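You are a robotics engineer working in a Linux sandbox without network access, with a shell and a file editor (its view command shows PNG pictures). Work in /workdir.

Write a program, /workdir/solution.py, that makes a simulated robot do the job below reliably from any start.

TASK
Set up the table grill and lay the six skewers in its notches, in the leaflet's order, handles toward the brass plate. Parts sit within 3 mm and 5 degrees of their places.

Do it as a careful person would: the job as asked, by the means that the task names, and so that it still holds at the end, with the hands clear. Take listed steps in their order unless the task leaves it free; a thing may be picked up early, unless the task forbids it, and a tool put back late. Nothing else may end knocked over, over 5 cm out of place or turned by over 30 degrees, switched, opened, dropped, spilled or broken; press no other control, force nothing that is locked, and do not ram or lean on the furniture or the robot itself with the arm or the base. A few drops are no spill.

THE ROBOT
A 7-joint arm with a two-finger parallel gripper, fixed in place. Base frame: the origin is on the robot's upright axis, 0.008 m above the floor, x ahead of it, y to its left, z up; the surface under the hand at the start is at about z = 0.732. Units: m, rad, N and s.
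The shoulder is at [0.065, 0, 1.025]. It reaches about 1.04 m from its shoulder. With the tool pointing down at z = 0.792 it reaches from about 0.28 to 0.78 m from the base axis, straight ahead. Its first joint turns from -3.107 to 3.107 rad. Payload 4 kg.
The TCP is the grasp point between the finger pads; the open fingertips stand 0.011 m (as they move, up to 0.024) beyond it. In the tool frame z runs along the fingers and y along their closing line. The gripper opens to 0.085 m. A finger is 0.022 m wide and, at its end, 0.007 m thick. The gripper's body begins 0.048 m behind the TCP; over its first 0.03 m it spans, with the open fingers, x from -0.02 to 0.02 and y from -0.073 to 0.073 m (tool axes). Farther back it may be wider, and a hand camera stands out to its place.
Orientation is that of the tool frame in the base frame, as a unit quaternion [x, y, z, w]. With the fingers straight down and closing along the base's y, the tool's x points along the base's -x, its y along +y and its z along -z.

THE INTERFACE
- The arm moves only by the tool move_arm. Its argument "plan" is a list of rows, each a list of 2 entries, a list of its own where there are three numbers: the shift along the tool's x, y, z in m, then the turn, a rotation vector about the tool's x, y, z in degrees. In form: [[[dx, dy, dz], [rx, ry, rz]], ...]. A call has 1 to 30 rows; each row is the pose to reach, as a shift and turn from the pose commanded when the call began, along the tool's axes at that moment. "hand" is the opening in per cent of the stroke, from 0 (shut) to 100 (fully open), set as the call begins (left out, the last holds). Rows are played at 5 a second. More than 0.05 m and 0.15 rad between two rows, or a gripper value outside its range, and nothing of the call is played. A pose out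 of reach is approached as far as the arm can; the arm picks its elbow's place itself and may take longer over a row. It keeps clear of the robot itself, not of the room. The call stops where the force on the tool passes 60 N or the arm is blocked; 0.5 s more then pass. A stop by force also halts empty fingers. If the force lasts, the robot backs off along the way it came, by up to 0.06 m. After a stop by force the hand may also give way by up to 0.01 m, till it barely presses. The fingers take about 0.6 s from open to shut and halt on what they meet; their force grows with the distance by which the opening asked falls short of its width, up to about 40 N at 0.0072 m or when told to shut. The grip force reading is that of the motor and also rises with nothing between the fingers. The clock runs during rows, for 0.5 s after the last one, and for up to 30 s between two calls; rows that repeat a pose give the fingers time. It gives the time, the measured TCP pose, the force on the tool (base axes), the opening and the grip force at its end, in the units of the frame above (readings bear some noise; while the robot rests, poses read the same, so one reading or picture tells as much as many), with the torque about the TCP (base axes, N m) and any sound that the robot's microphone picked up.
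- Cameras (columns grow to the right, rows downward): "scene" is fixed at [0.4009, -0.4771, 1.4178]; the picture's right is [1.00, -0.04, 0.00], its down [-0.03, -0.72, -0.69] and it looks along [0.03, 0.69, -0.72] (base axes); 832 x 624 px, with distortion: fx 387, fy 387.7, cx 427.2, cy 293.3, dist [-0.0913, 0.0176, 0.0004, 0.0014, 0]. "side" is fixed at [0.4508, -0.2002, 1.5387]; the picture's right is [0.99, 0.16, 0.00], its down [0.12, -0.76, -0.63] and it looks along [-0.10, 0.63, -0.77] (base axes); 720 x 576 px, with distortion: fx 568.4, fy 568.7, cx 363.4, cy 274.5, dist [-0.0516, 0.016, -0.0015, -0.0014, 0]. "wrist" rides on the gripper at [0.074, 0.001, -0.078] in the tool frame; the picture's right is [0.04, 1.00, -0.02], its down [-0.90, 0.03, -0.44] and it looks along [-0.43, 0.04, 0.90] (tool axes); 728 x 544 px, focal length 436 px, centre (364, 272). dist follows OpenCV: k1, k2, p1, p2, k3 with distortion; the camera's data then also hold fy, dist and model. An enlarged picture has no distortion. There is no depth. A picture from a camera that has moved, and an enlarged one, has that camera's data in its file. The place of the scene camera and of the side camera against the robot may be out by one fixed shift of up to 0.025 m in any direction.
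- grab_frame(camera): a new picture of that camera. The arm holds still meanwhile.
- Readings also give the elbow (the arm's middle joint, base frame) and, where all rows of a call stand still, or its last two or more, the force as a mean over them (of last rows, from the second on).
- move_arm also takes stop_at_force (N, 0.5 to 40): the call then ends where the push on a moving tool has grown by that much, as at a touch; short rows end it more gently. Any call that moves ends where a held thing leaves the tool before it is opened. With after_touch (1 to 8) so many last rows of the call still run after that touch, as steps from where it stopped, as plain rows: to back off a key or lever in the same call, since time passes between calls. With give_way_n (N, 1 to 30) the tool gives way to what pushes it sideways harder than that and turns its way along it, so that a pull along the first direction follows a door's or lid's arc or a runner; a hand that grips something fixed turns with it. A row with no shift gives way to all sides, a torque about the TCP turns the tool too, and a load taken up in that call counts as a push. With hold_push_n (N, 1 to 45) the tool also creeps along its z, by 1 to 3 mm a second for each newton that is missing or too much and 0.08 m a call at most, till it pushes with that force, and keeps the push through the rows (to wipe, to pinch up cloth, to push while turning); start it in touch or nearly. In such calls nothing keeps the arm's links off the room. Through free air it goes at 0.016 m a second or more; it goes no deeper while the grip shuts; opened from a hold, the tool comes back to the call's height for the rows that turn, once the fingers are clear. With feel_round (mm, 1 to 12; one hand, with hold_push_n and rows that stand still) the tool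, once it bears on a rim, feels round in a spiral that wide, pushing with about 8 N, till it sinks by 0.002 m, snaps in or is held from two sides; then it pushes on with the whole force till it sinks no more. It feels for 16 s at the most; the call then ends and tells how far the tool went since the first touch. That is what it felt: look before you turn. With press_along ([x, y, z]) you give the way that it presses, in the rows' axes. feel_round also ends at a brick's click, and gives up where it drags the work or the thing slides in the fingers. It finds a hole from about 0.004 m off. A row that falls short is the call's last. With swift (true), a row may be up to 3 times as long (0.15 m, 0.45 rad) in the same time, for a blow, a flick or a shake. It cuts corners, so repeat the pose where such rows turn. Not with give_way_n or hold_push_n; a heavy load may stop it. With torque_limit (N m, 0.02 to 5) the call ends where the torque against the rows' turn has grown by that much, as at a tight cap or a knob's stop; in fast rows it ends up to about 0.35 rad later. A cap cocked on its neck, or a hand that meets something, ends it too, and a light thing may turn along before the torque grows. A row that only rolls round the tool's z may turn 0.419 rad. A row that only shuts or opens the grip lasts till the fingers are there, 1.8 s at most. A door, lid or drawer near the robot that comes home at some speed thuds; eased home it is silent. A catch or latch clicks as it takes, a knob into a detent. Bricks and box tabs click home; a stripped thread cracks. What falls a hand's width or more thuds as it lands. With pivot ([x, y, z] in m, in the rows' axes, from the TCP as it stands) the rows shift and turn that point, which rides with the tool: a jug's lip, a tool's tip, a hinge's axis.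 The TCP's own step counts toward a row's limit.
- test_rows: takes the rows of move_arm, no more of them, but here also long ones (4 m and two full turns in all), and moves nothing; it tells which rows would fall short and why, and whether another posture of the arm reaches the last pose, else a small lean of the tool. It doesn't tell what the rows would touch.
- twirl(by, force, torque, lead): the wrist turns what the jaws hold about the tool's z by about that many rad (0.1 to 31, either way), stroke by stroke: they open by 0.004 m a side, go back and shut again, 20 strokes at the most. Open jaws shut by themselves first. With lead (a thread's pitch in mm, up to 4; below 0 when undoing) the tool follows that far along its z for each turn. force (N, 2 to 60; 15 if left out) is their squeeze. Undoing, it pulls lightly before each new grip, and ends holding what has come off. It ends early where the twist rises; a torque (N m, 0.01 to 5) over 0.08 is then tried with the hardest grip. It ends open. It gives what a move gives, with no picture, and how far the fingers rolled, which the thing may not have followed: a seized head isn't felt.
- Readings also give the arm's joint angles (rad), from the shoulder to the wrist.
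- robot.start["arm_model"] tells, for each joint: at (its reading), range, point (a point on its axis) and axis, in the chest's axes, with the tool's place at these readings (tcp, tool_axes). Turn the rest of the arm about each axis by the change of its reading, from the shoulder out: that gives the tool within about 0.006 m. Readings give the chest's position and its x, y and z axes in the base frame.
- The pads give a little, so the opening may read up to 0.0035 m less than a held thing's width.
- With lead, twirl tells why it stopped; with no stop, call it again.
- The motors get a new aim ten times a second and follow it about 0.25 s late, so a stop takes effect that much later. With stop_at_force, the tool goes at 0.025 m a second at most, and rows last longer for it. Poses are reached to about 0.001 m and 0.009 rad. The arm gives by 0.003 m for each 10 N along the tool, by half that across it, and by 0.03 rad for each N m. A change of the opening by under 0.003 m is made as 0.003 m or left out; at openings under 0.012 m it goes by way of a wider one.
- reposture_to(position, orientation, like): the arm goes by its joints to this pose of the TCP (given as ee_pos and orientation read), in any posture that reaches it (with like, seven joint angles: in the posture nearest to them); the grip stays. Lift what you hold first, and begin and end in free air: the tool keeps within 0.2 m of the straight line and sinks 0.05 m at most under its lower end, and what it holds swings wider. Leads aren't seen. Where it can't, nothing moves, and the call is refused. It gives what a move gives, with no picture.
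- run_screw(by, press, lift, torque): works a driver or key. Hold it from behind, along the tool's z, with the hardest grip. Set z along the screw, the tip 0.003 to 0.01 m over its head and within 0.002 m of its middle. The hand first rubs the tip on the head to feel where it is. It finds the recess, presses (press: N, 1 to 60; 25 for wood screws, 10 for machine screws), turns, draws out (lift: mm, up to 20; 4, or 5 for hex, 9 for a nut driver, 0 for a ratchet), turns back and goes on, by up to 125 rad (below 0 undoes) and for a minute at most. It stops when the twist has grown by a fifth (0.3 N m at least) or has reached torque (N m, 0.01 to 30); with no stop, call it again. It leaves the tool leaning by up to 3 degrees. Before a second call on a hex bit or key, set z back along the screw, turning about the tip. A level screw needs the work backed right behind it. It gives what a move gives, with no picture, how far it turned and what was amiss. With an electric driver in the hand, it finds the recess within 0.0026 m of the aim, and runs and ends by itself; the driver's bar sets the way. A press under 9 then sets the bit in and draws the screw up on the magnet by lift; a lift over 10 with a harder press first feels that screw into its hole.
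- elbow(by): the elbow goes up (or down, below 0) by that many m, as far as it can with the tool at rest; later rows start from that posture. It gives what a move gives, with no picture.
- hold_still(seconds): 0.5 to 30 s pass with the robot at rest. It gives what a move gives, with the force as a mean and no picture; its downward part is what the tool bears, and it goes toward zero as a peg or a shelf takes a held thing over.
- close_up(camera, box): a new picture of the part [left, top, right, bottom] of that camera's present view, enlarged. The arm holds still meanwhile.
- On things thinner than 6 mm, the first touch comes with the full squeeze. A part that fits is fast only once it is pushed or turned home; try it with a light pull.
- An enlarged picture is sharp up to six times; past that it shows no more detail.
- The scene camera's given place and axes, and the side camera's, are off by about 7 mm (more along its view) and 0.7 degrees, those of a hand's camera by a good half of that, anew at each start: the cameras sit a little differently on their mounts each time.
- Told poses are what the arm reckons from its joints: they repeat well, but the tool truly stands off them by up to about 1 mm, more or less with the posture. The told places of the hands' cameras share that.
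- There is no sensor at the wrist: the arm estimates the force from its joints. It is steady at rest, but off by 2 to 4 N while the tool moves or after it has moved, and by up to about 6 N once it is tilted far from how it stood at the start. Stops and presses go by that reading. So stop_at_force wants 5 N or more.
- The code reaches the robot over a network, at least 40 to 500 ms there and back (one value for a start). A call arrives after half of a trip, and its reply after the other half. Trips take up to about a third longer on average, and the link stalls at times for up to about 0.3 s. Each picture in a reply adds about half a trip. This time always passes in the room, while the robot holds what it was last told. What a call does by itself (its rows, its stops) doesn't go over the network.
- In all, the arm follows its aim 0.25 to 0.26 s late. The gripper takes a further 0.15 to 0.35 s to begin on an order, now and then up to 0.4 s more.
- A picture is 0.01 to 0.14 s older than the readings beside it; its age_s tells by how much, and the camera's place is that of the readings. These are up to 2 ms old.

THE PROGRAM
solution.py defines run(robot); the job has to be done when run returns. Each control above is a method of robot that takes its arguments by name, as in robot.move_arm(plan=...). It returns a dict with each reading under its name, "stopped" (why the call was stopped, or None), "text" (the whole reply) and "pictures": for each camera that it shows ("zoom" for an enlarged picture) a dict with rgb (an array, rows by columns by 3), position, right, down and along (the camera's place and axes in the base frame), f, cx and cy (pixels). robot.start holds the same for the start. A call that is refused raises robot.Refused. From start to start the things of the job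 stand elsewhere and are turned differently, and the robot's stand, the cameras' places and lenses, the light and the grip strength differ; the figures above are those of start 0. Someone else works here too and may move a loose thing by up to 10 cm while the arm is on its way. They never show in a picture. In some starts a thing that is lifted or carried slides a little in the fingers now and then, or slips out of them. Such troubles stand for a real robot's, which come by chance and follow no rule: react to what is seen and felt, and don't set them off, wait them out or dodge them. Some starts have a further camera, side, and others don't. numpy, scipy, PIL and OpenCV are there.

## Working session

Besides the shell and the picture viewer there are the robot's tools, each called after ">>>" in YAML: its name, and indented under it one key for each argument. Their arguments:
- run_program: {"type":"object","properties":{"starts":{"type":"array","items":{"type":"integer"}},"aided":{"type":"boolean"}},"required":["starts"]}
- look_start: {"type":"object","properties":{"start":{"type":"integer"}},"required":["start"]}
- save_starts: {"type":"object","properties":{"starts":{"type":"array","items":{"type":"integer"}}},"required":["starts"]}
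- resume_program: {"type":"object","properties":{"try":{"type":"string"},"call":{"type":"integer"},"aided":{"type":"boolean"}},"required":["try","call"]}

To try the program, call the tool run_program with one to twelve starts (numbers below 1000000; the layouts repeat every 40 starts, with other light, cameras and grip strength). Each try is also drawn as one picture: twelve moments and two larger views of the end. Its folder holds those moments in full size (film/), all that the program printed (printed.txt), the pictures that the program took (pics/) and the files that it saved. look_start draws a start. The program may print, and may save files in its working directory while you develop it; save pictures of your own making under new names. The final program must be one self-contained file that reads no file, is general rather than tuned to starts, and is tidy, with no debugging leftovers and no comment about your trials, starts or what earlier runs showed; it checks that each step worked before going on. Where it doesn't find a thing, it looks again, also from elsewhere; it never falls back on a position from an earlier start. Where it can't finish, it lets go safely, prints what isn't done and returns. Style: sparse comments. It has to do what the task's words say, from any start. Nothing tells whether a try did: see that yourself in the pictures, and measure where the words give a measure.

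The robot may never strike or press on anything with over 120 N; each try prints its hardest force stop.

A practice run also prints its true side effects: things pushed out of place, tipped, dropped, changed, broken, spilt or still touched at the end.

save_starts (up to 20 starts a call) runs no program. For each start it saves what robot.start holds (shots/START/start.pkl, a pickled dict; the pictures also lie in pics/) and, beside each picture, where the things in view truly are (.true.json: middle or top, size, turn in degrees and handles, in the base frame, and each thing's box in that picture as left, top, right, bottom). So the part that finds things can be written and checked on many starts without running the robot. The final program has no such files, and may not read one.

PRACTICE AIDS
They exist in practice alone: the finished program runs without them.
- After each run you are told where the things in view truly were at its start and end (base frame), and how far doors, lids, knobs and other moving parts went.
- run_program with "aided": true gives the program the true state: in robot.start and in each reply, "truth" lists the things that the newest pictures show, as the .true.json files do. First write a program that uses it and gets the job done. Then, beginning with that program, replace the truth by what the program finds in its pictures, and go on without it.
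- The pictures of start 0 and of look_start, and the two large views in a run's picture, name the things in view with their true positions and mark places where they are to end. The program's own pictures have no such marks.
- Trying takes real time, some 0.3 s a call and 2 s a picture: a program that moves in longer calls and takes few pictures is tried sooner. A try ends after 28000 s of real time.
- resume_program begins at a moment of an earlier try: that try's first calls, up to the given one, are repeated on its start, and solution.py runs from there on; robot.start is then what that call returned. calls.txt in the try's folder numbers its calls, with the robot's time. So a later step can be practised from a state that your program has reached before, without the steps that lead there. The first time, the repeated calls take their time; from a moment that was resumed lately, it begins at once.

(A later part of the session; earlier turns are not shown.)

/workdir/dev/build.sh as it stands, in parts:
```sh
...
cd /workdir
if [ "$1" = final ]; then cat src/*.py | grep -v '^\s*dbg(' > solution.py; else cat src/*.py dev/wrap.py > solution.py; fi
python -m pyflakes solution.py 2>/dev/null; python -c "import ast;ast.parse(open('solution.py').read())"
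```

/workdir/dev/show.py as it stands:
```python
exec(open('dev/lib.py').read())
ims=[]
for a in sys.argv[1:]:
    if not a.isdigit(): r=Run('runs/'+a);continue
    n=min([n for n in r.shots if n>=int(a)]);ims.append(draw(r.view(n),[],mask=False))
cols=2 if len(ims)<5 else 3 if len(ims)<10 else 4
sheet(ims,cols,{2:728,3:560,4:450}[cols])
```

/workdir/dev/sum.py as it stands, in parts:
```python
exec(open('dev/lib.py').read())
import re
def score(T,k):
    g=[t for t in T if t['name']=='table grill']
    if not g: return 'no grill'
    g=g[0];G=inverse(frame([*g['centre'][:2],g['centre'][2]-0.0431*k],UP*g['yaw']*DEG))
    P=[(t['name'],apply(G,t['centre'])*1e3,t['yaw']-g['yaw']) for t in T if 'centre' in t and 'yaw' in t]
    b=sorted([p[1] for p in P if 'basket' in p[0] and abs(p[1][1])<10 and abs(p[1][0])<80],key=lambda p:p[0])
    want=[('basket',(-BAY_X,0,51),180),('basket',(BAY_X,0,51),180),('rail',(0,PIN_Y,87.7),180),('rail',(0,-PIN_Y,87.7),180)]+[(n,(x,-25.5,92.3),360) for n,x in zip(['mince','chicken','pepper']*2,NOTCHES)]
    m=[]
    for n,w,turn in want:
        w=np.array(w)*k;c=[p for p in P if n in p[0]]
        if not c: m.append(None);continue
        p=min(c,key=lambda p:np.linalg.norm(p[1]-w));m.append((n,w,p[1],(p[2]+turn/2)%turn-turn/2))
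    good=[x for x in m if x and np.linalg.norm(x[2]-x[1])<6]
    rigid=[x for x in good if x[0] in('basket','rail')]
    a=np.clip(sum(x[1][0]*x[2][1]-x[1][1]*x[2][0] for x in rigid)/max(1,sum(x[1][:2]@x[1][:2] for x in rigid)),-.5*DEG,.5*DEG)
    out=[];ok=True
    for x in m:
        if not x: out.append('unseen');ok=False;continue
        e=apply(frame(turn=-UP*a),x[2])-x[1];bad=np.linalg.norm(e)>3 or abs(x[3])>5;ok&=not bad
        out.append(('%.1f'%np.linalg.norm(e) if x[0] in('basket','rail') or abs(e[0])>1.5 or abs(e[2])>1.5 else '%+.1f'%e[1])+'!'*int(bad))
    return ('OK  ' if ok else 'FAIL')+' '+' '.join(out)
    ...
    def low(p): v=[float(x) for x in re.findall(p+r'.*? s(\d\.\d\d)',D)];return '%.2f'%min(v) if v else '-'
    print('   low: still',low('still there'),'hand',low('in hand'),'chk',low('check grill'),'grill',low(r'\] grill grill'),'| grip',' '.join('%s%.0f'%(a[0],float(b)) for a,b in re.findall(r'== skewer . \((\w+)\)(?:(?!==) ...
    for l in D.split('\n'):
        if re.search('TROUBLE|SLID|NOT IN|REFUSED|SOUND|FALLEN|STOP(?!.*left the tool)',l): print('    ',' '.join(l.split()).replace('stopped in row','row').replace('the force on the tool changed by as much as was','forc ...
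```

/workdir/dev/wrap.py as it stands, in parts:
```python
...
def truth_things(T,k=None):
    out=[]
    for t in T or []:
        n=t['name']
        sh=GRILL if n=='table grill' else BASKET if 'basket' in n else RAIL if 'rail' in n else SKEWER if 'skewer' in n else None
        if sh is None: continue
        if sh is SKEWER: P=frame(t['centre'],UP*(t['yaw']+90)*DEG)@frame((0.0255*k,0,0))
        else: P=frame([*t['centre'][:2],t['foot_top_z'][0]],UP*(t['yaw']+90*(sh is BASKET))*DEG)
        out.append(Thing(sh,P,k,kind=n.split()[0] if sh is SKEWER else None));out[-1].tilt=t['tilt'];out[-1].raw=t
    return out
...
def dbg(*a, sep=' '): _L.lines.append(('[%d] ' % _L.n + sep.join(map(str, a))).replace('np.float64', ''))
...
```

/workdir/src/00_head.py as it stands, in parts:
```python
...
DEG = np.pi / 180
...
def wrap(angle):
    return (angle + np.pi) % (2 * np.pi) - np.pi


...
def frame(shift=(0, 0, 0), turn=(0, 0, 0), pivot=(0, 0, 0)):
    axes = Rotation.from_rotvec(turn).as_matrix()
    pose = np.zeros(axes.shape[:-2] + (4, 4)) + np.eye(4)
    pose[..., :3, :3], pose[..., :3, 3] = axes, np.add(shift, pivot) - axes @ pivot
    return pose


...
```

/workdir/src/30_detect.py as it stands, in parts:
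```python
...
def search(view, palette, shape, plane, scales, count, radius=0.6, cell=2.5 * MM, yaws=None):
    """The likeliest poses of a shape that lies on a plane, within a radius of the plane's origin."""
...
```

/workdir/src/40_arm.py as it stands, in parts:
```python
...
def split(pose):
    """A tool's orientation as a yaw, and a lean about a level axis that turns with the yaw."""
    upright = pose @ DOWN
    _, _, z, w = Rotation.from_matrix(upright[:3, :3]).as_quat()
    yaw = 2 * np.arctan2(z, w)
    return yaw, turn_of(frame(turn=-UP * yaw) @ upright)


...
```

>>> run_program:
  starts: [47,50,52,53,56,59,60,61,63,72]
  aided: true

```text
start 47: the program ran to its end; ended at 533 s after 289 calls; force stops 0; side effects: none; picture: runs/020_start47/film.png
truly, at the start (base frame, m): table grill middle [0.505, 0.454, 0.779], turned -72.0 degrees; charcoal basket middle [0.218, 0.438, 0.762], turned 124.0 degrees; charcoal basket middle [0.518, 0.115, 0.762], turned -111.0 degrees; notched rail middle [0.348, 0.254, 0.75], turned -60.0 degrees; notched rail middle [0.377, 0.384, 0.75], turned -66.0 degrees; mince skewer middle [0.307, 0.694, 0.752], turned 131.0 degrees; chicken skewer middle [0.305, 0.633, 0.752], turned -56.0 degrees; pepper skewer middle [0.24, 0.706, 0.752], turned 137.0 degrees; mince skewer middle [0.657, 0.285, 0.752], turned -40.0 degrees; chicken skewer middle [0.692, 0.184, 0.752], turned -36.0 degrees; pepper skewer middle [0.683, 0.243, 0.752], turned 132.0 degrees
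truly, at the end (base frame, m): table grill middle [0.505, 0.454, 0.779], turned -72.0 degrees; charcoal basket middle [0.485, 0.513, 0.786], turned 108.0 degrees; charcoal basket middle [0.524, 0.395, 0.786], turned -72.0 degrees; notched rail middle [0.454, 0.436, 0.821], turned -72.0 degrees; notched rail middle [0.556, 0.47, 0.821], turned -72.0 degrees; mince skewer middle [0.453, 0.535, 0.825], turned -72.0 degrees; chicken skewer middle [0.465, 0.5, 0.825], turned -72.0 degrees; pepper skewer middle [0.511, 0.356, 0.825], turned -72.0 degrees; mince skewer middle [0.487, 0.427, 0.825], turned -72.0 degrees; chicken skewer middle [0.5, 0.392, 0.825], turned -72.0 degrees; pepper skewer middle [0.475, 0.464, 0.825], turned -72.0 degrees; grill leaflet middle [0.667, 0.662, 0.871], turned -45.0 degrees; oblong plate middle [0.285, 0.691, 0.741], turned -48.0 degrees
The grill is set up and the six skewers lie in its notches.
real 525 s, cpu 34 s, 289 calls

start 50: the program ran to its end; ended at 707 s after 443 calls; force stops 0; side effects: none; picture: runs/020_start50/film.png
truly, at the start (base frame, m): table grill middle [0.362, 0.579, 0.784], turned -17.0 degrees; charcoal basket middle [0.029, 0.592, 0.766], turned 52.0 degrees; charcoal basket middle [0.414, 0.254, 0.766], turned -48.0 degrees; notched rail middle [0.206, 0.39, 0.754], turned -37.0 degrees; notched rail middle [0.245, 0.486, 0.754], turned 141.0 degrees; mince skewer middle [0.145, 0.751, 0.756], turned 147.0 degrees; chicken skewer middle [0.171, 0.717, 0.756], turned 138.0 degrees; pepper skewer middle [0.605, 0.366, 0.756], turned 111.0 degrees; mince skewer middle [0.587, 0.401, 0.756], turned -62.0 degrees; chicken skewer middle [0.545, 0.455, 0.756], turned 135.0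 degrees; pepper skewer middle [0.094, 0.769, 0.756], turned 131.0 degrees; oblong plate middle [0.571, 0.407, 0.745], turned -50.0 degrees; triangle pastry middle [0.688, 0.19, 0.755], turned -53.0 degrees
truly, at the end (base frame, m): table grill middle [0.362, 0.579, 0.784], turned -17.0 degrees; charcoal basket middle [0.302, 0.598, 0.791], turned -17.0 degrees; charcoal basket middle [0.424, 0.56, 0.791], turned -17.0 degrees; notched rail middle [0.346, 0.526, 0.827], turned 163.0 degrees; notched rail middle [0.378, 0.631, 0.827], turned -17.0 degrees; mince skewer middle [0.263, 0.583, 0.831], turned -17.0 degrees; chicken skewer middle [0.3, 0.572, 0.831], turned -17.0 degrees; pepper skewer middle [0.447, 0.526, 0.831], turned -17.0 degrees; mince skewer middle [0.374, 0.55, 0.831], turned -17.0 degrees; chicken skewer middle [0.411, 0.538, 0.831], turned -17.0 degrees; pepper skewer middle [0.337, 0.56, 0.831], turned -17.0 degrees; grill leaflet middle [0.57, 0.717, 0.875], turned -38.0 degrees; oblong plate middle [0.135, 0.749, 0.745], turned -42.0 degrees; oblong plate middle [0.571, 0.407, 0.745], turned -50.0 degrees
truly, parts that move: white pastry box inner wall turns from 90 (shut) to 0 (open) degrees: 0 at the start, 0 to 0 on the way, 0 at the end
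basket 1: it slipped out of the fingers.
rail 1: it did not go into its place.
rail 1: it slipped out of the fingers.
The grill is set up and the six skewers lie in its notches.
real 733 s, cpu 43 s, 443 calls

start 52: the program ran to its end; ended at 492 s after 322 calls; force stops 0; side effects: none; picture: runs/020_start52/film.png
truly, at the start (base frame, m): table grill middle [0.394, 0.418, 0.791], turned -44.0 degrees; charcoal basket middle [0.048, 0.514, 0.772], turned -40.0 degrees; charcoal basket middle [0.417, 0.039, 0.772], turned -64.0 degrees; notched rail middle [0.243, 0.312, 0.76], turned -43.0 degrees; notched rail middle [0.289, 0.33, 0.76], turned -47.0 degrees; mince skewer middle [0.531, 0.206, 0.762], turned -51.0 degrees; chicken skewer middle [0.231, 0.623, 0.762], turned -37.0 degrees; pepper skewer middle [0.252, 0.586, 0.762], turned -39.0 degrees; mince skewer middle [0.18, 0.643, 0.762], turned -41.0 degrees; chicken skewer middle [0.567, 0.18, 0.762], turned 126.0 degrees; pepper skewer middle [0.578, 0.133, 0.762], turned -54.0 degrees
truly, at the end (base frame, m): table grill middle [0.394, 0.418, 0.791], turned -44.0 degrees; charcoal basket middle [0.347, 0.465, 0.799], turned -44.0 degrees; charcoal basket middle [0.443, 0.372, 0.799], turned -44.0 degrees; notched rail middle [0.354, 0.376, 0.836], turned -44.0 degrees; notched rail middle [0.435, 0.46, 0.836], turned -44.0 degrees; mince skewer middle [0.391, 0.385, 0.841], turned -44.0 degrees; chicken skewer middle [0.332, 0.442, 0.841], turned -44.0 degrees; pepper skewer middle [0.362, 0.414, 0.841], turned -44.0 degrees; mince skewer middle [0.303, 0.471, 0.841], turned -44.0 degrees; chicken skewer middle [0.42, 0.357, 0.841], turned -44.0 degrees;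 pepper skewer middle [0.45, 0.329, 0.841], turned -44.0 degrees; oblong plate middle [0.221, 0.615, 0.75], turned -49.0 degrees; grill leaflet middle [0.556, 0.661, 0.879], turned -51.0 degrees
skewer 3 (pepper): it slipped out of the fingers.
The grill is set up and the six skewers lie in its notches.
real 518 s, cpu 52 s, 322 calls

start 53: the program ran to its end; ended at 438 s after 293 calls; force stops 0; side effects: none; picture: runs/020_start53/film.png
truly, at the start (base frame, m): table grill middle [0.464, 0.386, 0.771], turned -70.0 degrees; charcoal basket middle [0.124, 0.404, 0.754], turned -57.0 degrees; charcoal basket middle [0.492, -0.003, 0.754], turned 162.0 degrees; notched rail middle [0.403, 0.269, 0.742], turned -55.0 degrees; notched rail middle [0.308, 0.181, 0.742], turned 125.0 degrees; mince skewer middle [0.606, 0.141, 0.744], turned 150.0 degrees; chicken skewer middle [0.697, 0.069, 0.744], turned -34.0 degrees; pepper skewer middle [0.239, 0.611, 0.744], turned 127.0 degrees; mince skewer middle [0.314, 0.546, 0.744], turned -44.0 degrees; chicken skewer middle [0.295, 0.593, 0.744], turned 120.0 degrees; pepper skewer middle [0.651, 0.105, 0.744], turned 146.0 degrees; triangle pastry middle [0.637, -0.122, 0.744], turned -72.0 degrees; oblong plate middle [0.661, 0.114, 0.733], turned -31.0 degrees; round biscuit middle [0.706, -0.116, 0.745], turned -84.0 degrees; long blue dish middle [0.706, -0.116, 0.735], turned -84.0 degrees; crescent pastry middle [0.783, -0.107, 0.744], turned -99.0 degrees
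truly, at the end (base frame, m): table grill middle [0.464, 0.386, 0.771], turned -70.0 degrees; charcoal basket middle [0.443, 0.445, 0.778], turned -70.0 degrees; charcoal basket middle [0.485, 0.329, 0.778], turned 110.0 degrees; notched rail middle [0.515, 0.405, 0.813], turned -70.0 degrees; notched rail middle [0.414, 0.368, 0.813], turned 110.0 degrees; mince skewer middle [0.446, 0.361, 0.817], turned -70.0 degrees; chicken skewer middle [0.462, 0.326, 0.817], turned -70.0 degrees; pepper skewer middle [0.435, 0.397, 0.817], turned -70.0 degrees; mince skewer middle [0.408, 0.467, 0.817], turned -70.0 degrees; chicken skewer middle [0.422, 0.432, 0.817], turned -70.0 degrees; pepper skewer middle [0.474, 0.29, 0.817], turned -69.0 degrees; grill leaflet middle [0.674, 0.517, 0.863], turned -46.0 degrees; oblong plate middle [0.283, 0.586, 0.733], turned -45.0 degrees
The grill is set up and the six skewers lie in its notches.
real 468 s, cpu 32 s, 293 calls

start 56: the program ran to its end; ended at 501 s after 316 calls; force stops 0; side effects: none; picture: runs/020_start56/film.png
truly, at the start (base frame, m): table grill middle [0.447, 0.42, 0.776], turned -24.0 degrees; charcoal basket middle [0.148, 0.437, 0.759], turned -61.0 degrees; charcoal basket middle [0.587, 0.048, 0.759], turned 65.0 degrees; notched rail middle [0.339, 0.253, 0.748], turned -30.0 degrees; notched rail middle [0.442, 0.289, 0.748], turned -39.0 degrees; mince skewer middle [0.257, 0.561, 0.749], turned -53.0 degrees; chicken skewer middle [0.693, 0.214, 0.749], turned 140.0 degrees; pepper skewer middle [0.235, 0.597, 0.749], turned 133.0 degrees; mince skewer middle [0.74, 0.201, 0.749], turned -37.0 degrees; chicken skewer middle [0.654, 0.258, 0.749], turned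 135.0 degrees; pepper skewer middle [0.186, 0.626, 0.749], turned -55.0 degrees; oblong plate middle [0.694, 0.242, 0.738], turned -43.0 degrees
truly, at the end (base frame, m): table grill middle [0.447, 0.42, 0.776], turned -24.0 degrees; charcoal basket middle [0.391, 0.444, 0.783], turned -23.0 degrees; charcoal basket middle [0.503, 0.395, 0.783], turned 157.0 degrees; notched rail middle [0.425, 0.371, 0.818], turned -24.0 degrees; notched rail middle [0.468, 0.469, 0.818], turned -24.0 degrees; mince skewer middle [0.351, 0.435, 0.822], turned -24.0 degrees; chicken skewer middle [0.489, 0.376, 0.822], turned -24.0 degrees; pepper skewer middle [0.42, 0.405, 0.822], turned -24.0 degrees; mince skewer middle [0.454, 0.39, 0.822], turned -24.0 degrees; chicken skewer middle [0.385, 0.421, 0.822], turned -24.0 degrees; pepper skewer middle [0.523, 0.36, 0.822], turned -24.0 degrees; grill leaflet middle [0.512, 0.681, 0.868], turned -42.0 degrees; oblong plate middle [0.234, 0.607, 0.738], turned -48.0 degrees
rail 2: it slipped out of the fingers.
The grill is set up and the six skewers lie in its notches.
real 518 s, cpu 50 s, 316 calls

start 59: the program ran to its end; ended at 519 s after 319 calls; force stops 0; side effects: none; picture: runs/020_start59/film.png
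truly, at the start (base frame, m): table grill middle [0.367, 0.505, 0.791], turned -3.0 degrees; charcoal basket middle [0.007, 0.544, 0.773], turned -92.0 degrees; charcoal basket middle [0.411, 0.215, 0.773], turned 51.0 degrees; notched rail middle [0.204, 0.319, 0.762], turned -44.0 degrees; notched rail middle [0.25, 0.402, 0.762], turned -36.0 degrees; mince skewer middle [0.186, 0.681, 0.764], turned 168.0 degrees; chicken skewer middle [0.587, 0.317, 0.764], turned -22.0 degrees; pepper skewer middle [0.141, 0.709, 0.764], turned 170.0 degrees; mince skewer middle [0.622, 0.302, 0.764], turned -22.0 degrees; chicken skewer middle [0.543, 0.338, 0.764], turned 161.0 degrees; pepper skewer middle [0.22, 0.673, 0.764], turned 174.0 degrees; oblong plate middle [0.58, 0.333, 0.753], turned -24.0 degrees
truly, at the end (base frame, m): table grill middle [0.367, 0.505, 0.791], turned -3.0 degrees; charcoal basket middle [0.304, 0.508, 0.798], turned 177.0 degrees; charcoal basket middle [0.43, 0.501, 0.798], turned 177.0 degrees; notched rail middle [0.364, 0.45, 0.834], turned 177.0 degrees; notched rail middle [0.37, 0.559, 0.834], turned 177.0 degrees; mince skewer middle [0.271, 0.486, 0.838], turned -3.0 degrees; chicken skewer middle [0.424, 0.477, 0.838], turned -3.0 degrees; pepper skewer middle [0.462, 0.475, 0.838], turned -3.0 degrees; mince skewer middle [0.385, 0.479, 0.838], turned -3.0 degrees; chicken skewer middle [0.308, 0.482, 0.838], turned -3.0 degrees; pepper skewer middle [0.347, 0.481, 0.838], turned -3.0 degrees; grill leaflet middle [0.497, 0.731, 0.882], turned -40.0 degrees; oblong plate middle [0.178, 0.688, 0.753], turned -19.0 degrees; oblong plate middle [0.58, 0.333, 0.753], turned -24.0 degrees
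skewer 2 (chicken): it slipped out of the fingers.
The grill is set up and the six skewers lie in its notches.
real 532 s, cpu 37 s, 319 calls

start 60: the program ran to its end; ended at 897 s after 583 calls; force stops 0; side effects: none; picture: runs/020_start60/film.png
truly, at the start (base frame, m): table grill middle [0.5, 0.403, 0.789], turned 132.0 degrees; charcoal basket middle [0.202, 0.511, 0.772], turned -163.0 degrees; charcoal basket middle [0.54, 0.082, 0.772], turned -33.0 degrees; notched rail middle [0.343, 0.304, 0.76], turned -44.0 degrees; notched rail middle [0.443, 0.274, 0.76], turned -52.0 degrees; mince skewer middle [0.668, 0.174, 0.762], turned -30.0 degrees; chicken skewer middle [0.34, 0.629, 0.762], turned 111.0 degrees; pepper skewer middle [0.341, 0.672, 0.762], turned 111.0 degrees; mince skewer middle [0.702, 0.153, 0.762], turned 140.0 degrees; chicken skewer middle [0.637, 0.213, 0.762], turned 145.0 degrees; pepper skewer middle [0.393, 0.594, 0.762], turned -51.0 degrees
truly, at the end (base frame, m): table grill middle [0.5, 0.403, 0.789], turned 132.0 degrees; charcoal basket middle [0.458, 0.449, 0.796], turned 132.0 degrees; charcoal basket middle [0.54, 0.358, 0.796], turned -48.0 degrees; notched rail middle [0.46, 0.368, 0.83], turned -48.0 degrees; notched rail middle [0.539, 0.438, 0.83], turned 132.0 degrees; mince skewer middle [0.579, 0.35, 0.834], turned 132.0 degrees; chicken skewer middle [0.481, 0.46, 0.834], turned 132.0 degrees; pepper skewer middle [0.456, 0.488, 0.834], turned 132.0 degrees; mince skewer middle [0.505, 0.433, 0.834], turned 132.0 degrees; chicken skewer middle [0.637, 0.213, 0.762], turned 145.0 degrees; pepper skewer middle [0.529, 0.405, 0.834], turned 132.0 degrees; grill leaflet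 middle [0.713, 0.552, 0.881], turned -49.0 degrees; oblong plate middle [0.684, 0.186, 0.751], turned -40.0 degrees; oblong plate middle [0.357, 0.637, 0.751], turned -66.0 degrees
skewer 2 (chicken): the fingers met something.
skewer 2 (chicken): the fingers met something.
skewer 2 (chicken): the fingers met something.
skewer 2 (chicken): the fingers met something.
skewer 2 (chicken): the fingers met something.
skewer 2 (chicken): the fingers met something.
skewer 2 (chicken): the fingers met something.
skewer 2 (chicken): the fingers met something.
skewer 2 (chicken): the fingers met something.
skewer 2 (chicken): the fingers met something.
skewer 3 (pepper): the fingers met something.
skewer 3 (pepper): the fingers met something.
skewer 3 (pepper): the fingers met something.
skewer 3 (pepper): the fingers met something.
skewer 3 (pepper): the fingers met something.
skewer 3 (pepper): the fingers met something.
skewer 3 (pepper): the fingers met something.
Stopped: not every skewer could be placed. Not done: skewer 2 (chicken).
real 809 s, cpu 65 s, 583 calls

start 61: the program ran to its end; ended at 618 s after 338 calls; force stops 0; side effects: none; picture: runs/020_start61/film.png
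truly, at the start (base frame, m): table grill middle [0.519, 0.311, 0.785], turned -74.0 degrees; charcoal basket middle [0.19, 0.349, 0.767], turned -66.0 degrees; charcoal basket middle [0.458, -0.011, 0.767], turned 36.0 degrees; notched rail middle [0.303, 0.165, 0.756], turned -58.0 degrees; notched rail middle [0.398, 0.236, 0.756], turned -61.0 degrees; mince skewer middle [0.674, 0.045, 0.757], turned -61.0 degrees; chicken skewer middle [0.655, 0.076, 0.757], turned 119.0 degrees; pepper skewer middle [0.27, 0.539, 0.757], turned 128.0 degrees; mince skewer middle [0.32, 0.455, 0.757], turned -52.0 degrees; chicken skewer middle [0.316, 0.512, 0.757], turned -47.0 degrees; pepper skewer middle [0.632, 0.143, 0.757], turned -72.0 degrees; oblong plate middle [0.646, 0.079, 0.746], turned -63.0 degrees; grill leaflet middle [0.643, 0.515, 0.876], turned -52.0 degrees
truly, at the end (base frame, m): table grill middle [0.519, 0.311, 0.785], turned -74.0 degrees; charcoal basket middle [0.501, 0.371, 0.792], turned -74.0 degrees; charcoal basket middle [0.537, 0.25, 0.792], turned 105.0 degrees; notched rail middle [0.467, 0.296, 0.828], turned -74.0 degrees; notched rail middle [0.573, 0.326, 0.828], turned -74.0 degrees; mince skewer middle [0.501, 0.285, 0.832], turned 106.0 degrees; chicken skewer middle [0.511, 0.249, 0.832], turned -74.0 degrees; pepper skewer middle [0.522, 0.211, 0.832], turned -74.0 degrees; mince skewer middle [0.471, 0.397, 0.832], turned -74.0 degrees; chicken skewer middle [0.481, 0.359, 0.832], turned -74.0 degrees; pepper skewer middle [0.491, 0.323, 0.832], turned -74.0 degrees; grill leaflet middle [0.643, 0.515, 0.876], turned -52.0 degrees; oblong plate middle [0.306, 0.502, 0.746], turned -54.0 degrees
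truly, parts that move: white pastry box inner wall turns from 90 (shut) to 0 (open) degrees: 0 at the start, 0 to 0 on the way, 0 at the end
skewer 4 (mince): it slipped out of the fingers.
skewer 4 (mince): it is no longer where it was seen.
The grill is set up and the six skewers lie in its notches.
real 611 s, cpu 56 s, 338 calls

start 63: the program ran to its end; ended at 548 s after 356 calls; force stops 0; side effects: none; picture: runs/020_start63/film.png
truly, at the start (base frame, m): table grill middle [0.539, 0.41, 0.783], turned 137.0 degrees; charcoal basket middle [0.217, 0.495, 0.765], turned 161.0 degrees; charcoal basket middle [0.545, 0.141, 0.765], turned -40.0 degrees; notched rail middle [0.36, 0.299, 0.754], turned 130.0 degrees; notched rail middle [0.429, 0.328, 0.754], turned -52.0 degrees; mince skewer middle [0.73, 0.203, 0.755], turned 123.0 degrees; chicken skewer middle [0.333, 0.615, 0.755], turned 130.0 degrees; pepper skewer middle [0.425, 0.553, 0.755], turned -38.0 degrees; mince skewer middle [0.767, 0.173, 0.755], turned 122.0 degrees; chicken skewer middle [0.716, 0.247, 0.755], turned 120.0 degrees; pepper skewer middle [0.377, 0.572, 0.755], turned -41.0 degrees; oblong plate middle [0.383, 0.597, 0.744], turned -46.0 degrees
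truly, at the end (base frame, m): table grill middle [0.539, 0.41, 0.783], turned 137.0 degrees; charcoal basket middle [0.492, 0.454, 0.791], turned 138.0 degrees; charcoal basket middle [0.587, 0.367, 0.791], turned -42.0 degrees; notched rail middle [0.501, 0.37, 0.827], turned -43.0 degrees; notched rail middle [0.577, 0.451, 0.827], turned 137.0 degrees; mince skewer middle [0.628, 0.363, 0.831], turned 137.0 degrees; chicken skewer middle [0.513, 0.469, 0.831], turned 137.0 degrees; pepper skewer middle [0.571, 0.417, 0.831], turned 137.0 degrees; mince skewer middle [0.542, 0.442, 0.831], turned 137.0 degrees; chicken skewer middle [0.6, 0.389, 0.831], turned 137.0 degrees; pepper skewer middle [0.484, 0.495, 0.831], turned 137.0 degrees; grill leaflet middle [0.705, 0.638, 0.874], turned -39.0 degrees; oblong plate middle [0.74, 0.206, 0.744], turned -60.0 degrees; oblong plate middle [0.383, 0.597, 0.744], turned -46.0 degrees
basket 2: it slipped out of the fingers.
basket 2: it slipped out of the fingers.
The grill is set up and the six skewers lie in its notches.
real 559 s, cpu 40 s, 356 calls

start 72: the program ran to its end; ended at 549 s after 295 calls; force stops 0; side effects: none; picture: runs/020_start72/film.png
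truly, at the start (base frame, m): table grill middle [0.553, 0.438, 0.789], turned -66.0 degrees; charcoal basket middle [0.237, 0.554, 0.77], turned -58.0 degrees; charcoal basket middle [0.548, 0.089, 0.77], turned -156.0 degrees; notched rail middle [0.473, 0.358, 0.758], turned -65.0 degrees; notched rail middle [0.418, 0.292, 0.758], turned -76.0 degrees; mince skewer middle [0.441, 0.678, 0.76], turned 108.0 degrees; chicken skewer middle [0.411, 0.711, 0.76], turned 109.0 degrees; pepper skewer middle [0.446, 0.637, 0.76], turned 110.0 degrees; mince skewer middle [0.768, 0.154, 0.76], turned 114.0 degrees; chicken skewer middle [0.751, 0.195, 0.76], turned 121.0 degrees; pepper skewer middle [0.701, 0.246, 0.76], turned -61.0 degrees; oblong plate middle [0.442, 0.677, 0.748], turned -59.0 degrees
truly, at the end (base frame, m): table grill middle [0.553, 0.438, 0.789], turned -66.0 degrees; charcoal basket middle [0.525, 0.498, 0.796], turned -66.0 degrees; charcoal basket middle [0.58, 0.377, 0.796], turned -66.0 degrees; notched rail middle [0.605, 0.462, 0.833], turned -66.0 degrees; notched rail middle [0.5, 0.415, 0.833], turned -66.0 degrees; mince skewer middle [0.487, 0.519, 0.838], turned -66.0 degrees; chicken skewer middle [0.504, 0.483, 0.838], turned -66.0 degrees; pepper skewer middle [0.52, 0.446, 0.838], turned -66.0 degrees; mince skewer middle [0.537, 0.409, 0.838], turned -66.0 degrees; chicken skewer middle [0.553, 0.372, 0.838], turned -66.0 degrees; pepper skewer middle [0.57, 0.336, 0.838], turned -66.0 degrees; oblong plate middle [0.442, 0.677, 0.748], turned -59.0 degrees; grill leaflet middle [0.84, 0.523, 0.877], turned -60.0 degrees
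The grill is set up and the six skewers lie in its notches.
real 537 s, cpu 32 s, 295 calls
```

```bash
cd /workdir && python3 - <<'E'
s=open('dev/sum.py').read()
s=s.replace("t['yaw']-g['yaw']) for t in T","t['yaw']-g['yaw']+180*(t.get('tilt',0)>90 and 'skewer' in t['name'])) for t in T")
s=s.replace("""        if re.search('TROUBLE|SLID|NOT IN|REFUSED|SOUND|FALLEN|STOP(?!.*left the tool)',l): print('    ',' '.join(l.split()).replace('stopped in row','row').replace('the force on the tool changed by as much as was','force').replace("'",'')[:110])""",
"""        if re.search('TROUBLE|SLID|NOT IN|REFUSED|SOUND|FALLEN|STOP(?!.*left the tool)',l): ev.append(re.sub(r"stopped in row (\\d+): the force.*(approach|lower|put_back|slide).*",r'\\2',' '.join(l.split())).replace('TROUBLE ','').replace(' out of the fingers','')[:48])
    if ev: print('    ',' '.join(ev[:24]))""")
s=s.replace("    for l in D.split('\\n'):","    ev=[]\n    for l in D.split('\\n'):")
s=s.replace("    print('   low: still'","    if os.environ.get('LOW'): print('   low: still'")
open('dev/sum.py','w').write(s)
for f in('dev/lib.py','dev/wrap.py'):
    s=open(f).read().replace("UP*(t['yaw']+90)*DEG)@frame((0.0255","UP*(t['yaw']+90+180*(t['tilt']>90))*DEG)@frame((0.0255");open(f,'w').write(s)
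E
python3 dev/sum.py 020; cat > dev/d.sh <<'E'
#!/bin/bash
# d.sh run from to [grep -v pattern]
awk -F'[][]' -v a=$2 -v b=$3 '{ if (substr($0,1,1)=="[") p=($2+0>=a && $2+0<=b); if (p) print}' /workdir/runs/$1/dbg.txt | grep -v "${4:-^$}" | sed 's/  */ /g; s/stopped in //; s/the force on the tool changed by as much as was aske\?/force/' | cut -c1-150
E
chmod +x dev/d.sh; dev/d.sh 020_start60 155 190; python3 dev/show.py 020_start60 163 166 177 181
```

```text
020_start47 OK   0.6 0.8 1.0 1.1 +0.3 +0.7 -1.2 -1.4 -0.1 -1.0 | 289 calls 533s
020_start50 OK   0.8 1.7 0.4 0.6 -0.8 -0.4 -1.0 +0.4 -0.2 -1.0 | 443 calls 707s
     [55] it slipped [132] STOP lower [142] STOP lower [152] STOP lower [162] STOP lower [172] STOP lower [182] STOP lower [183] SLID? 0.72 0.94 [190] it did not go into its place [207] SOUND heard: thud [215] it slipped
020_start52 OK   1.2 1.1 1.0 0.6 +0.8 +0.1 +0.8 +0.1 +0.1 +0.9 | 322 calls 492s
     [209] it slipped
020_start53 OK   1.1 1.1 1.0 0.4 -1.0 +0.2 +0.5 -1.5 +1.6 +0.5 | 293 calls 438s
020_start56 OK   0.7 0.6 0.6 0.9 -1.0 -0.2 -0.8 -0.9 +0.3 -0.7 | 316 calls 501s
     [116] SOUND heard: thud [124] it slipped
020_start59 OK   0.8 0.8 0.6 0.5 +0.2 -1.7 -0.6 -0.5 -0.3 -0.2 | 319 calls 519s
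     [175] it slipped
020_start60 FAIL 0.8 1.6 0.8 0.5 +0.1 110.8! +0.7 -0.1 -0.2 -0.3 | 583 calls 897s
     [51] NOT IN PLACE basket 1 [202] STOP approach [204] the fingers met something [217] STOP approach [219] the fingers met something [232] STOP approach [234] the fingers met something [251] STOP approach [253] the fingers met something [266] STOP approach [268] the fingers met something [281] STOP approach [283] the fingers met something [296] STOP approach [298] the fingers met something [311] STOP approach [313] the fingers met something [326] STOP approach [328] the fingers met something [341] STOP approach [343] the fingers met something [357] STOP approach [359] the fingers met something [374] STOP approach
020_start61 OK   0.9 0.8 1.6 0.6 +2.4 +1.4 +1.0 -0.1 -0.5 -0.6 | 338 calls 618s
     [233] it slipped [251] it is no longer where it was seen
020_start63 OK   1.1 0.5 0.9 0.6 -1.0 -1.1 -2.0 -0.6 -0.7 -0.1 | 356 calls 548s
     [71] it slipped [88] SOUND heard: thud [96] it slipped [119] STOP lower
020_start72 OK   1.3 1.3 0.9 1.3 -1.2 -0.6 -1.2 -0.9 -1.6 -0.9 | 295 calls 549s
     [62] SLID? 0.71 0.92 [256] SLID? 0.49 0.79 [284] SLID? 0.54 0.55
[156] down [[0.6, 0.6, 1.2], [0.6, -0.1, 0.2]] slant 1
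[157] in hand [-0. -0.1 0.2] [ 0. -0.2 0. ] rail s0.95 v0.39 err[ 0.9 -0.8 -6.5 0.1] 20.6
[157] gap 1.0
[164] grill grill s0.69 v1.00 err[-1.5 0. -6.9 0. ]
[164] review rail 1 [-0.3 -0.1 1.4] [-0. -0.1 -0. ] rail s0.88 v1.00 err[-1.7 -0.6 -6. 0. ]
[164] review rail 2 [ 0.3 -0.1 2.3] [-0. 0.1 0.1] rail s0.86 v1.00 err[ 2. 0.4 -5.2 0.1]
[168] examine mince s0.70 v1.00 err[ 1.2 -0.7 -4.4 0.7]
[168] == skewer 1 (mince) mince s0.70 v1.00 err[ 1.2 -0.7 -4.4 0.7]
[168] grasp cost 0.3 yaw 180 [0. 0.] [-11. 0. 17.] 28
[172] still there mince s0.75 v0.92 err[-0.4 -0.6 -4.4 0.5]
[174] still there mince s0.75 v0.89 err[-0.7 -0.5 -4.4 0.5]
[175] pinch 0.9 0.0187 0.4
[176] width 0.0187 0.9 [ 0. -0.1 1.1]
[179] in hand [-0.8 0.3 -0.1] [ 0. -1.7 0.3] mince s0.89 v0.64 err[ 1.8 1. -4.3 0.5] tilt1 0.7
[179] check grill grill s0.61 v0.51 err[ 0.1 2. -6.9 0.2]
[184] in hand [-0.5 0.1 -0.4] [-0. -0.2 0.1] mince s0.87 v0.64 err[ 1.8 1. -5.2 0.4] tilt1 0.7
[187] down [[-0.5, 0.7, -0.3], [-0.8, 0.7, -0.2]] slant 2
[187] gap -0.2
```

View /workdir/view/a.jpg

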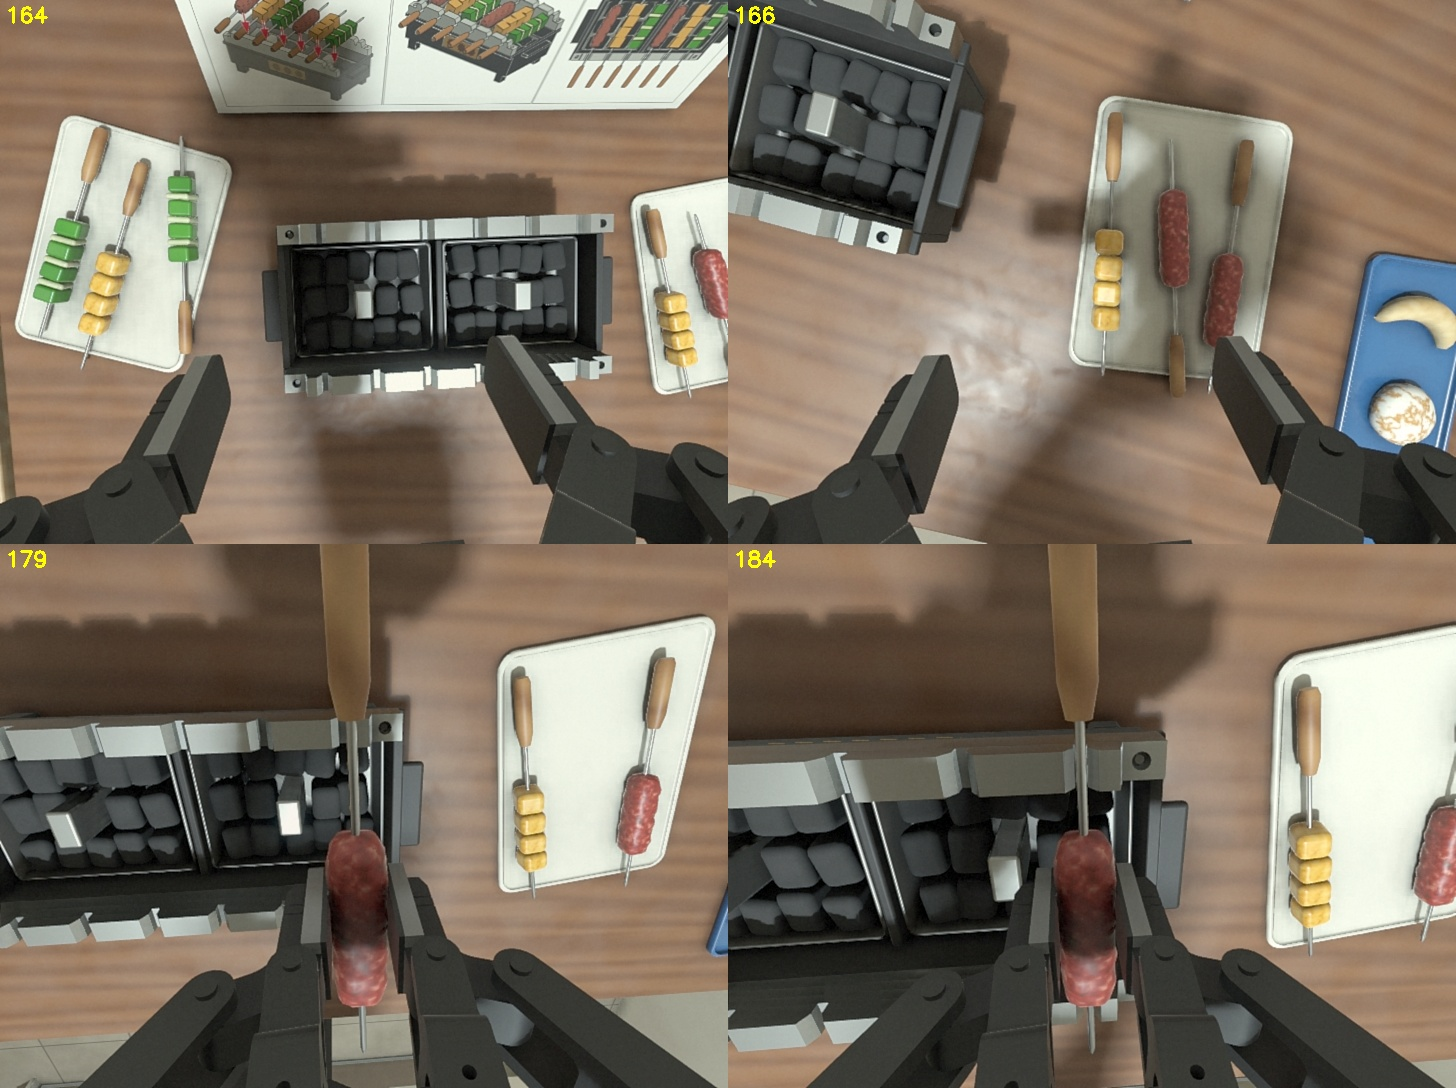

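```bash
cd /workdir && grep -H calib runs/01[49]*/dbg.txt runs/020*/dbg.txt | sed 's/runs.//; s/.dbg.txt:.[0-9]*. calib//; s/[()]//g; s/  */ /g'; python3 dev/show.py 020_start60 4 6 8 10 12 14 16 18 20 22
```

```text
014_start49 394 [-4.8 -4.4 1.5 2.8 -4.4 -1.4 2.6] [0.46, 0.87, 0.87, 0.34] grill s0.86 v1.00 err[ 0.2 -0.1 -1.1 0.1]
014_start51 159 [-1.3 -0.5 1.4 -0.7 -4.3 -0.4 0.1] [0.9, 0.9, 0.64, 0.39] grill s0.89 v1.00 err[-0.1 0.2 0.2 -0.4]
014_start54 354 [-4.7 2.3 6.8 -0.7 -0.2 0. -0.7] [0.89, 0.89, 0.89, 0.44] grill s0.88 v1.00 err[ 0.9 -0.4 -1.3 -0.1]
014_start55 256 [ 1.6 0.9 5.3 10. -6.1 3.3 1.2] [0.91, 0.91, 0.91, 0.41] grill s0.91 v1.00 err[ 0.2 -0.5 -0.2 -0.3]
014_start58 197 [ 1.9 -1.3 2.8 -4.3 3.9 0.7 -2.2] [0.89, 0.89, 0.89, 0.41] grill s0.88 v1.00 err[-0.3 0.6 -1.3 -0.3]
014_start62 429 [ 3.3 -0.6 -5.1 11.7 3. -4.4 0.5] [0.42, 0.8, 0.62, 0.8] grill s0.80 v1.00 err[0.6 0.9 1.5 0.3]
014_start72 379 [ 0.4 -1.3 2.3 -8.3 1.1 -3.8 2.7] [0.29, 0.86, 0.86, 0.86] grill s0.86 v1.00 err[-0.1 -0.5 -1. 0.3]
014_start74 351 [-1.1 -2.4 10.6 -1.9 0.8 8.7 -1.1] [0.89, 0.89, 0.45, 0.36] grill s0.89 v1.00 err[ 0.5 -0.4 -1.4 -0.3]
019_start42 317 [ 1. -0.8 6.8 -3.7 1.7 4.5 -1. ] [0.47, 0.89, 0.89, 0.42] grill s0.89 v1.00 err[0.2 0.3 0.7 0.2]
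019_start43 439 [ 0.1 -0.1 -2.5 8.3 -2.6 2.1 2.7] [0.86, 0.86, 0.6, 0.42] grill s0.85 v1.00 err[ 0.5 0.7 1. -0.4]
019_start45 371 [ 0.1 -0.1 6.9 -2. 10.3 8.5 1.5] [0.89, 0.89, 0.89, 0.36] grill s0.89 v1.00 err[-1.2 -0.1 -0.4 -0.3]
019_start49 383 [-4.7 -4.3 1. 2.9 -4.7 -1.5 3.2] [0.47, 0.87, 0.87, 0.34] grill s0.85 v1.00 err[ 0.2 -0.1 -1. 0.1]
019_start51 167 [-1.4 -0.5 1.1 -0.6 -4. -0.3 1.5] [0.9, 0.9, 0.63, 0.4] grill s0.90 v1.00 err[-0. 0.2 0.1 -0.3]
019_start54 362 [-4.7 2.1 7. -1.2 -0.3 0.1 -1.2] [0.89, 0.89, 0.89, 0.43] grill s0.88 v1.00 err[ 0.9 -0.3 -1.3 -0.2]
019_start58 204 [ 2.2 -1.5 2.5 -4.5 3.3 0.6 -0.9] [0.89, 0.89, 0.45, 0.43] grill s0.87 v1.00 err[-0.2 0.6 -1.7 -0.3]
019_start72 393 [ 0.3 -1.2 2.7 -8.5 1.2 -3.9 1.1] [0.29, 0.87, 0.87, 0.87] grill s0.87 v1.00 err[-0. -0.4 -0.9 0.3]
020_start47 492 [ 0.3 -5.6 -1.9 7.6 6.1 -3.4 0.1] [0.87, 0.87, 0.79, 0.46] grill s0.86 v1.00 err[ 0.4 -0.1 -0.5 0.1]
020_start50 207 [-0.1 -1.6 0.8 0.6 -1.2 3.8 -3.8] [0.84, 0.84, 0.84, 0.68] grill s0.82 v1.00 err[-0.4 0.7 0.6 0.1]
020_start52 251 [ 0.8 1.4 4.4 2.3 -5.9 2.5 0.6] [0.27, 0.58, 0.86, 0.86] grill s0.85 v0.96 err[-0. -0.4 -1. 0.1]
020_start53 238 [-3.4 3.1 -2.8 3.6 -1.2 -1.2 -1. ] [0.82, 0.65, 0.82, 0.33] grill s0.84 v1.00 err[-0.5 -0.4 -0.9 0.4]
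020_start56 410 [-1.8 0.2 -1.1 -2.1 -0.9 -4.1 0.6] [0.88, 0.88, 0.88, 0.43] grill s0.87 v1.00 err[-0.1 -0.6 -0.3 0.4]
020_start59 345 [-4.6 -1.2 -4. 2. -7.4 -1.2 2.2] [0.38, 0.86, 0.86, 0.54] grill s0.86 v1.00 err[ 0.7 -0.1 -0.2 0.1]
020_start60 194 [ -2.3 -4. -0.4 -3.6 6.3 -13.8 -0.2] [0.73, 0.76, 0.76, 0.38] grill s0.72 v1.00 err[-0.2 1.6 -6.9 0.1]
020_start61 571 [ 0.1 -3.3 -1.7 -0.8 2.6 1.5 1. ] [0.85, 0.85, 0.85, 0.39] grill s0.84 v1.00 err[-0.1 1.1 0.6 -0.3]
020_start63 434 [ 1.3 -1.5 1.5 -2.7 -3.7 0.6 0.7] [0.84, 0.84, 0.84, 0.32] grill s0.83 v1.00 err[ 0.2 0.3 -1.7 0.3]
020_start72 379 [ 0. -1.1 2.3 -8.5 1.9 -4. 1.9] [0.28, 0.84, 0.84, 0.83] grill s0.85 v1.00 err[ 0.1 -0.4 -0.3 0.3]
```

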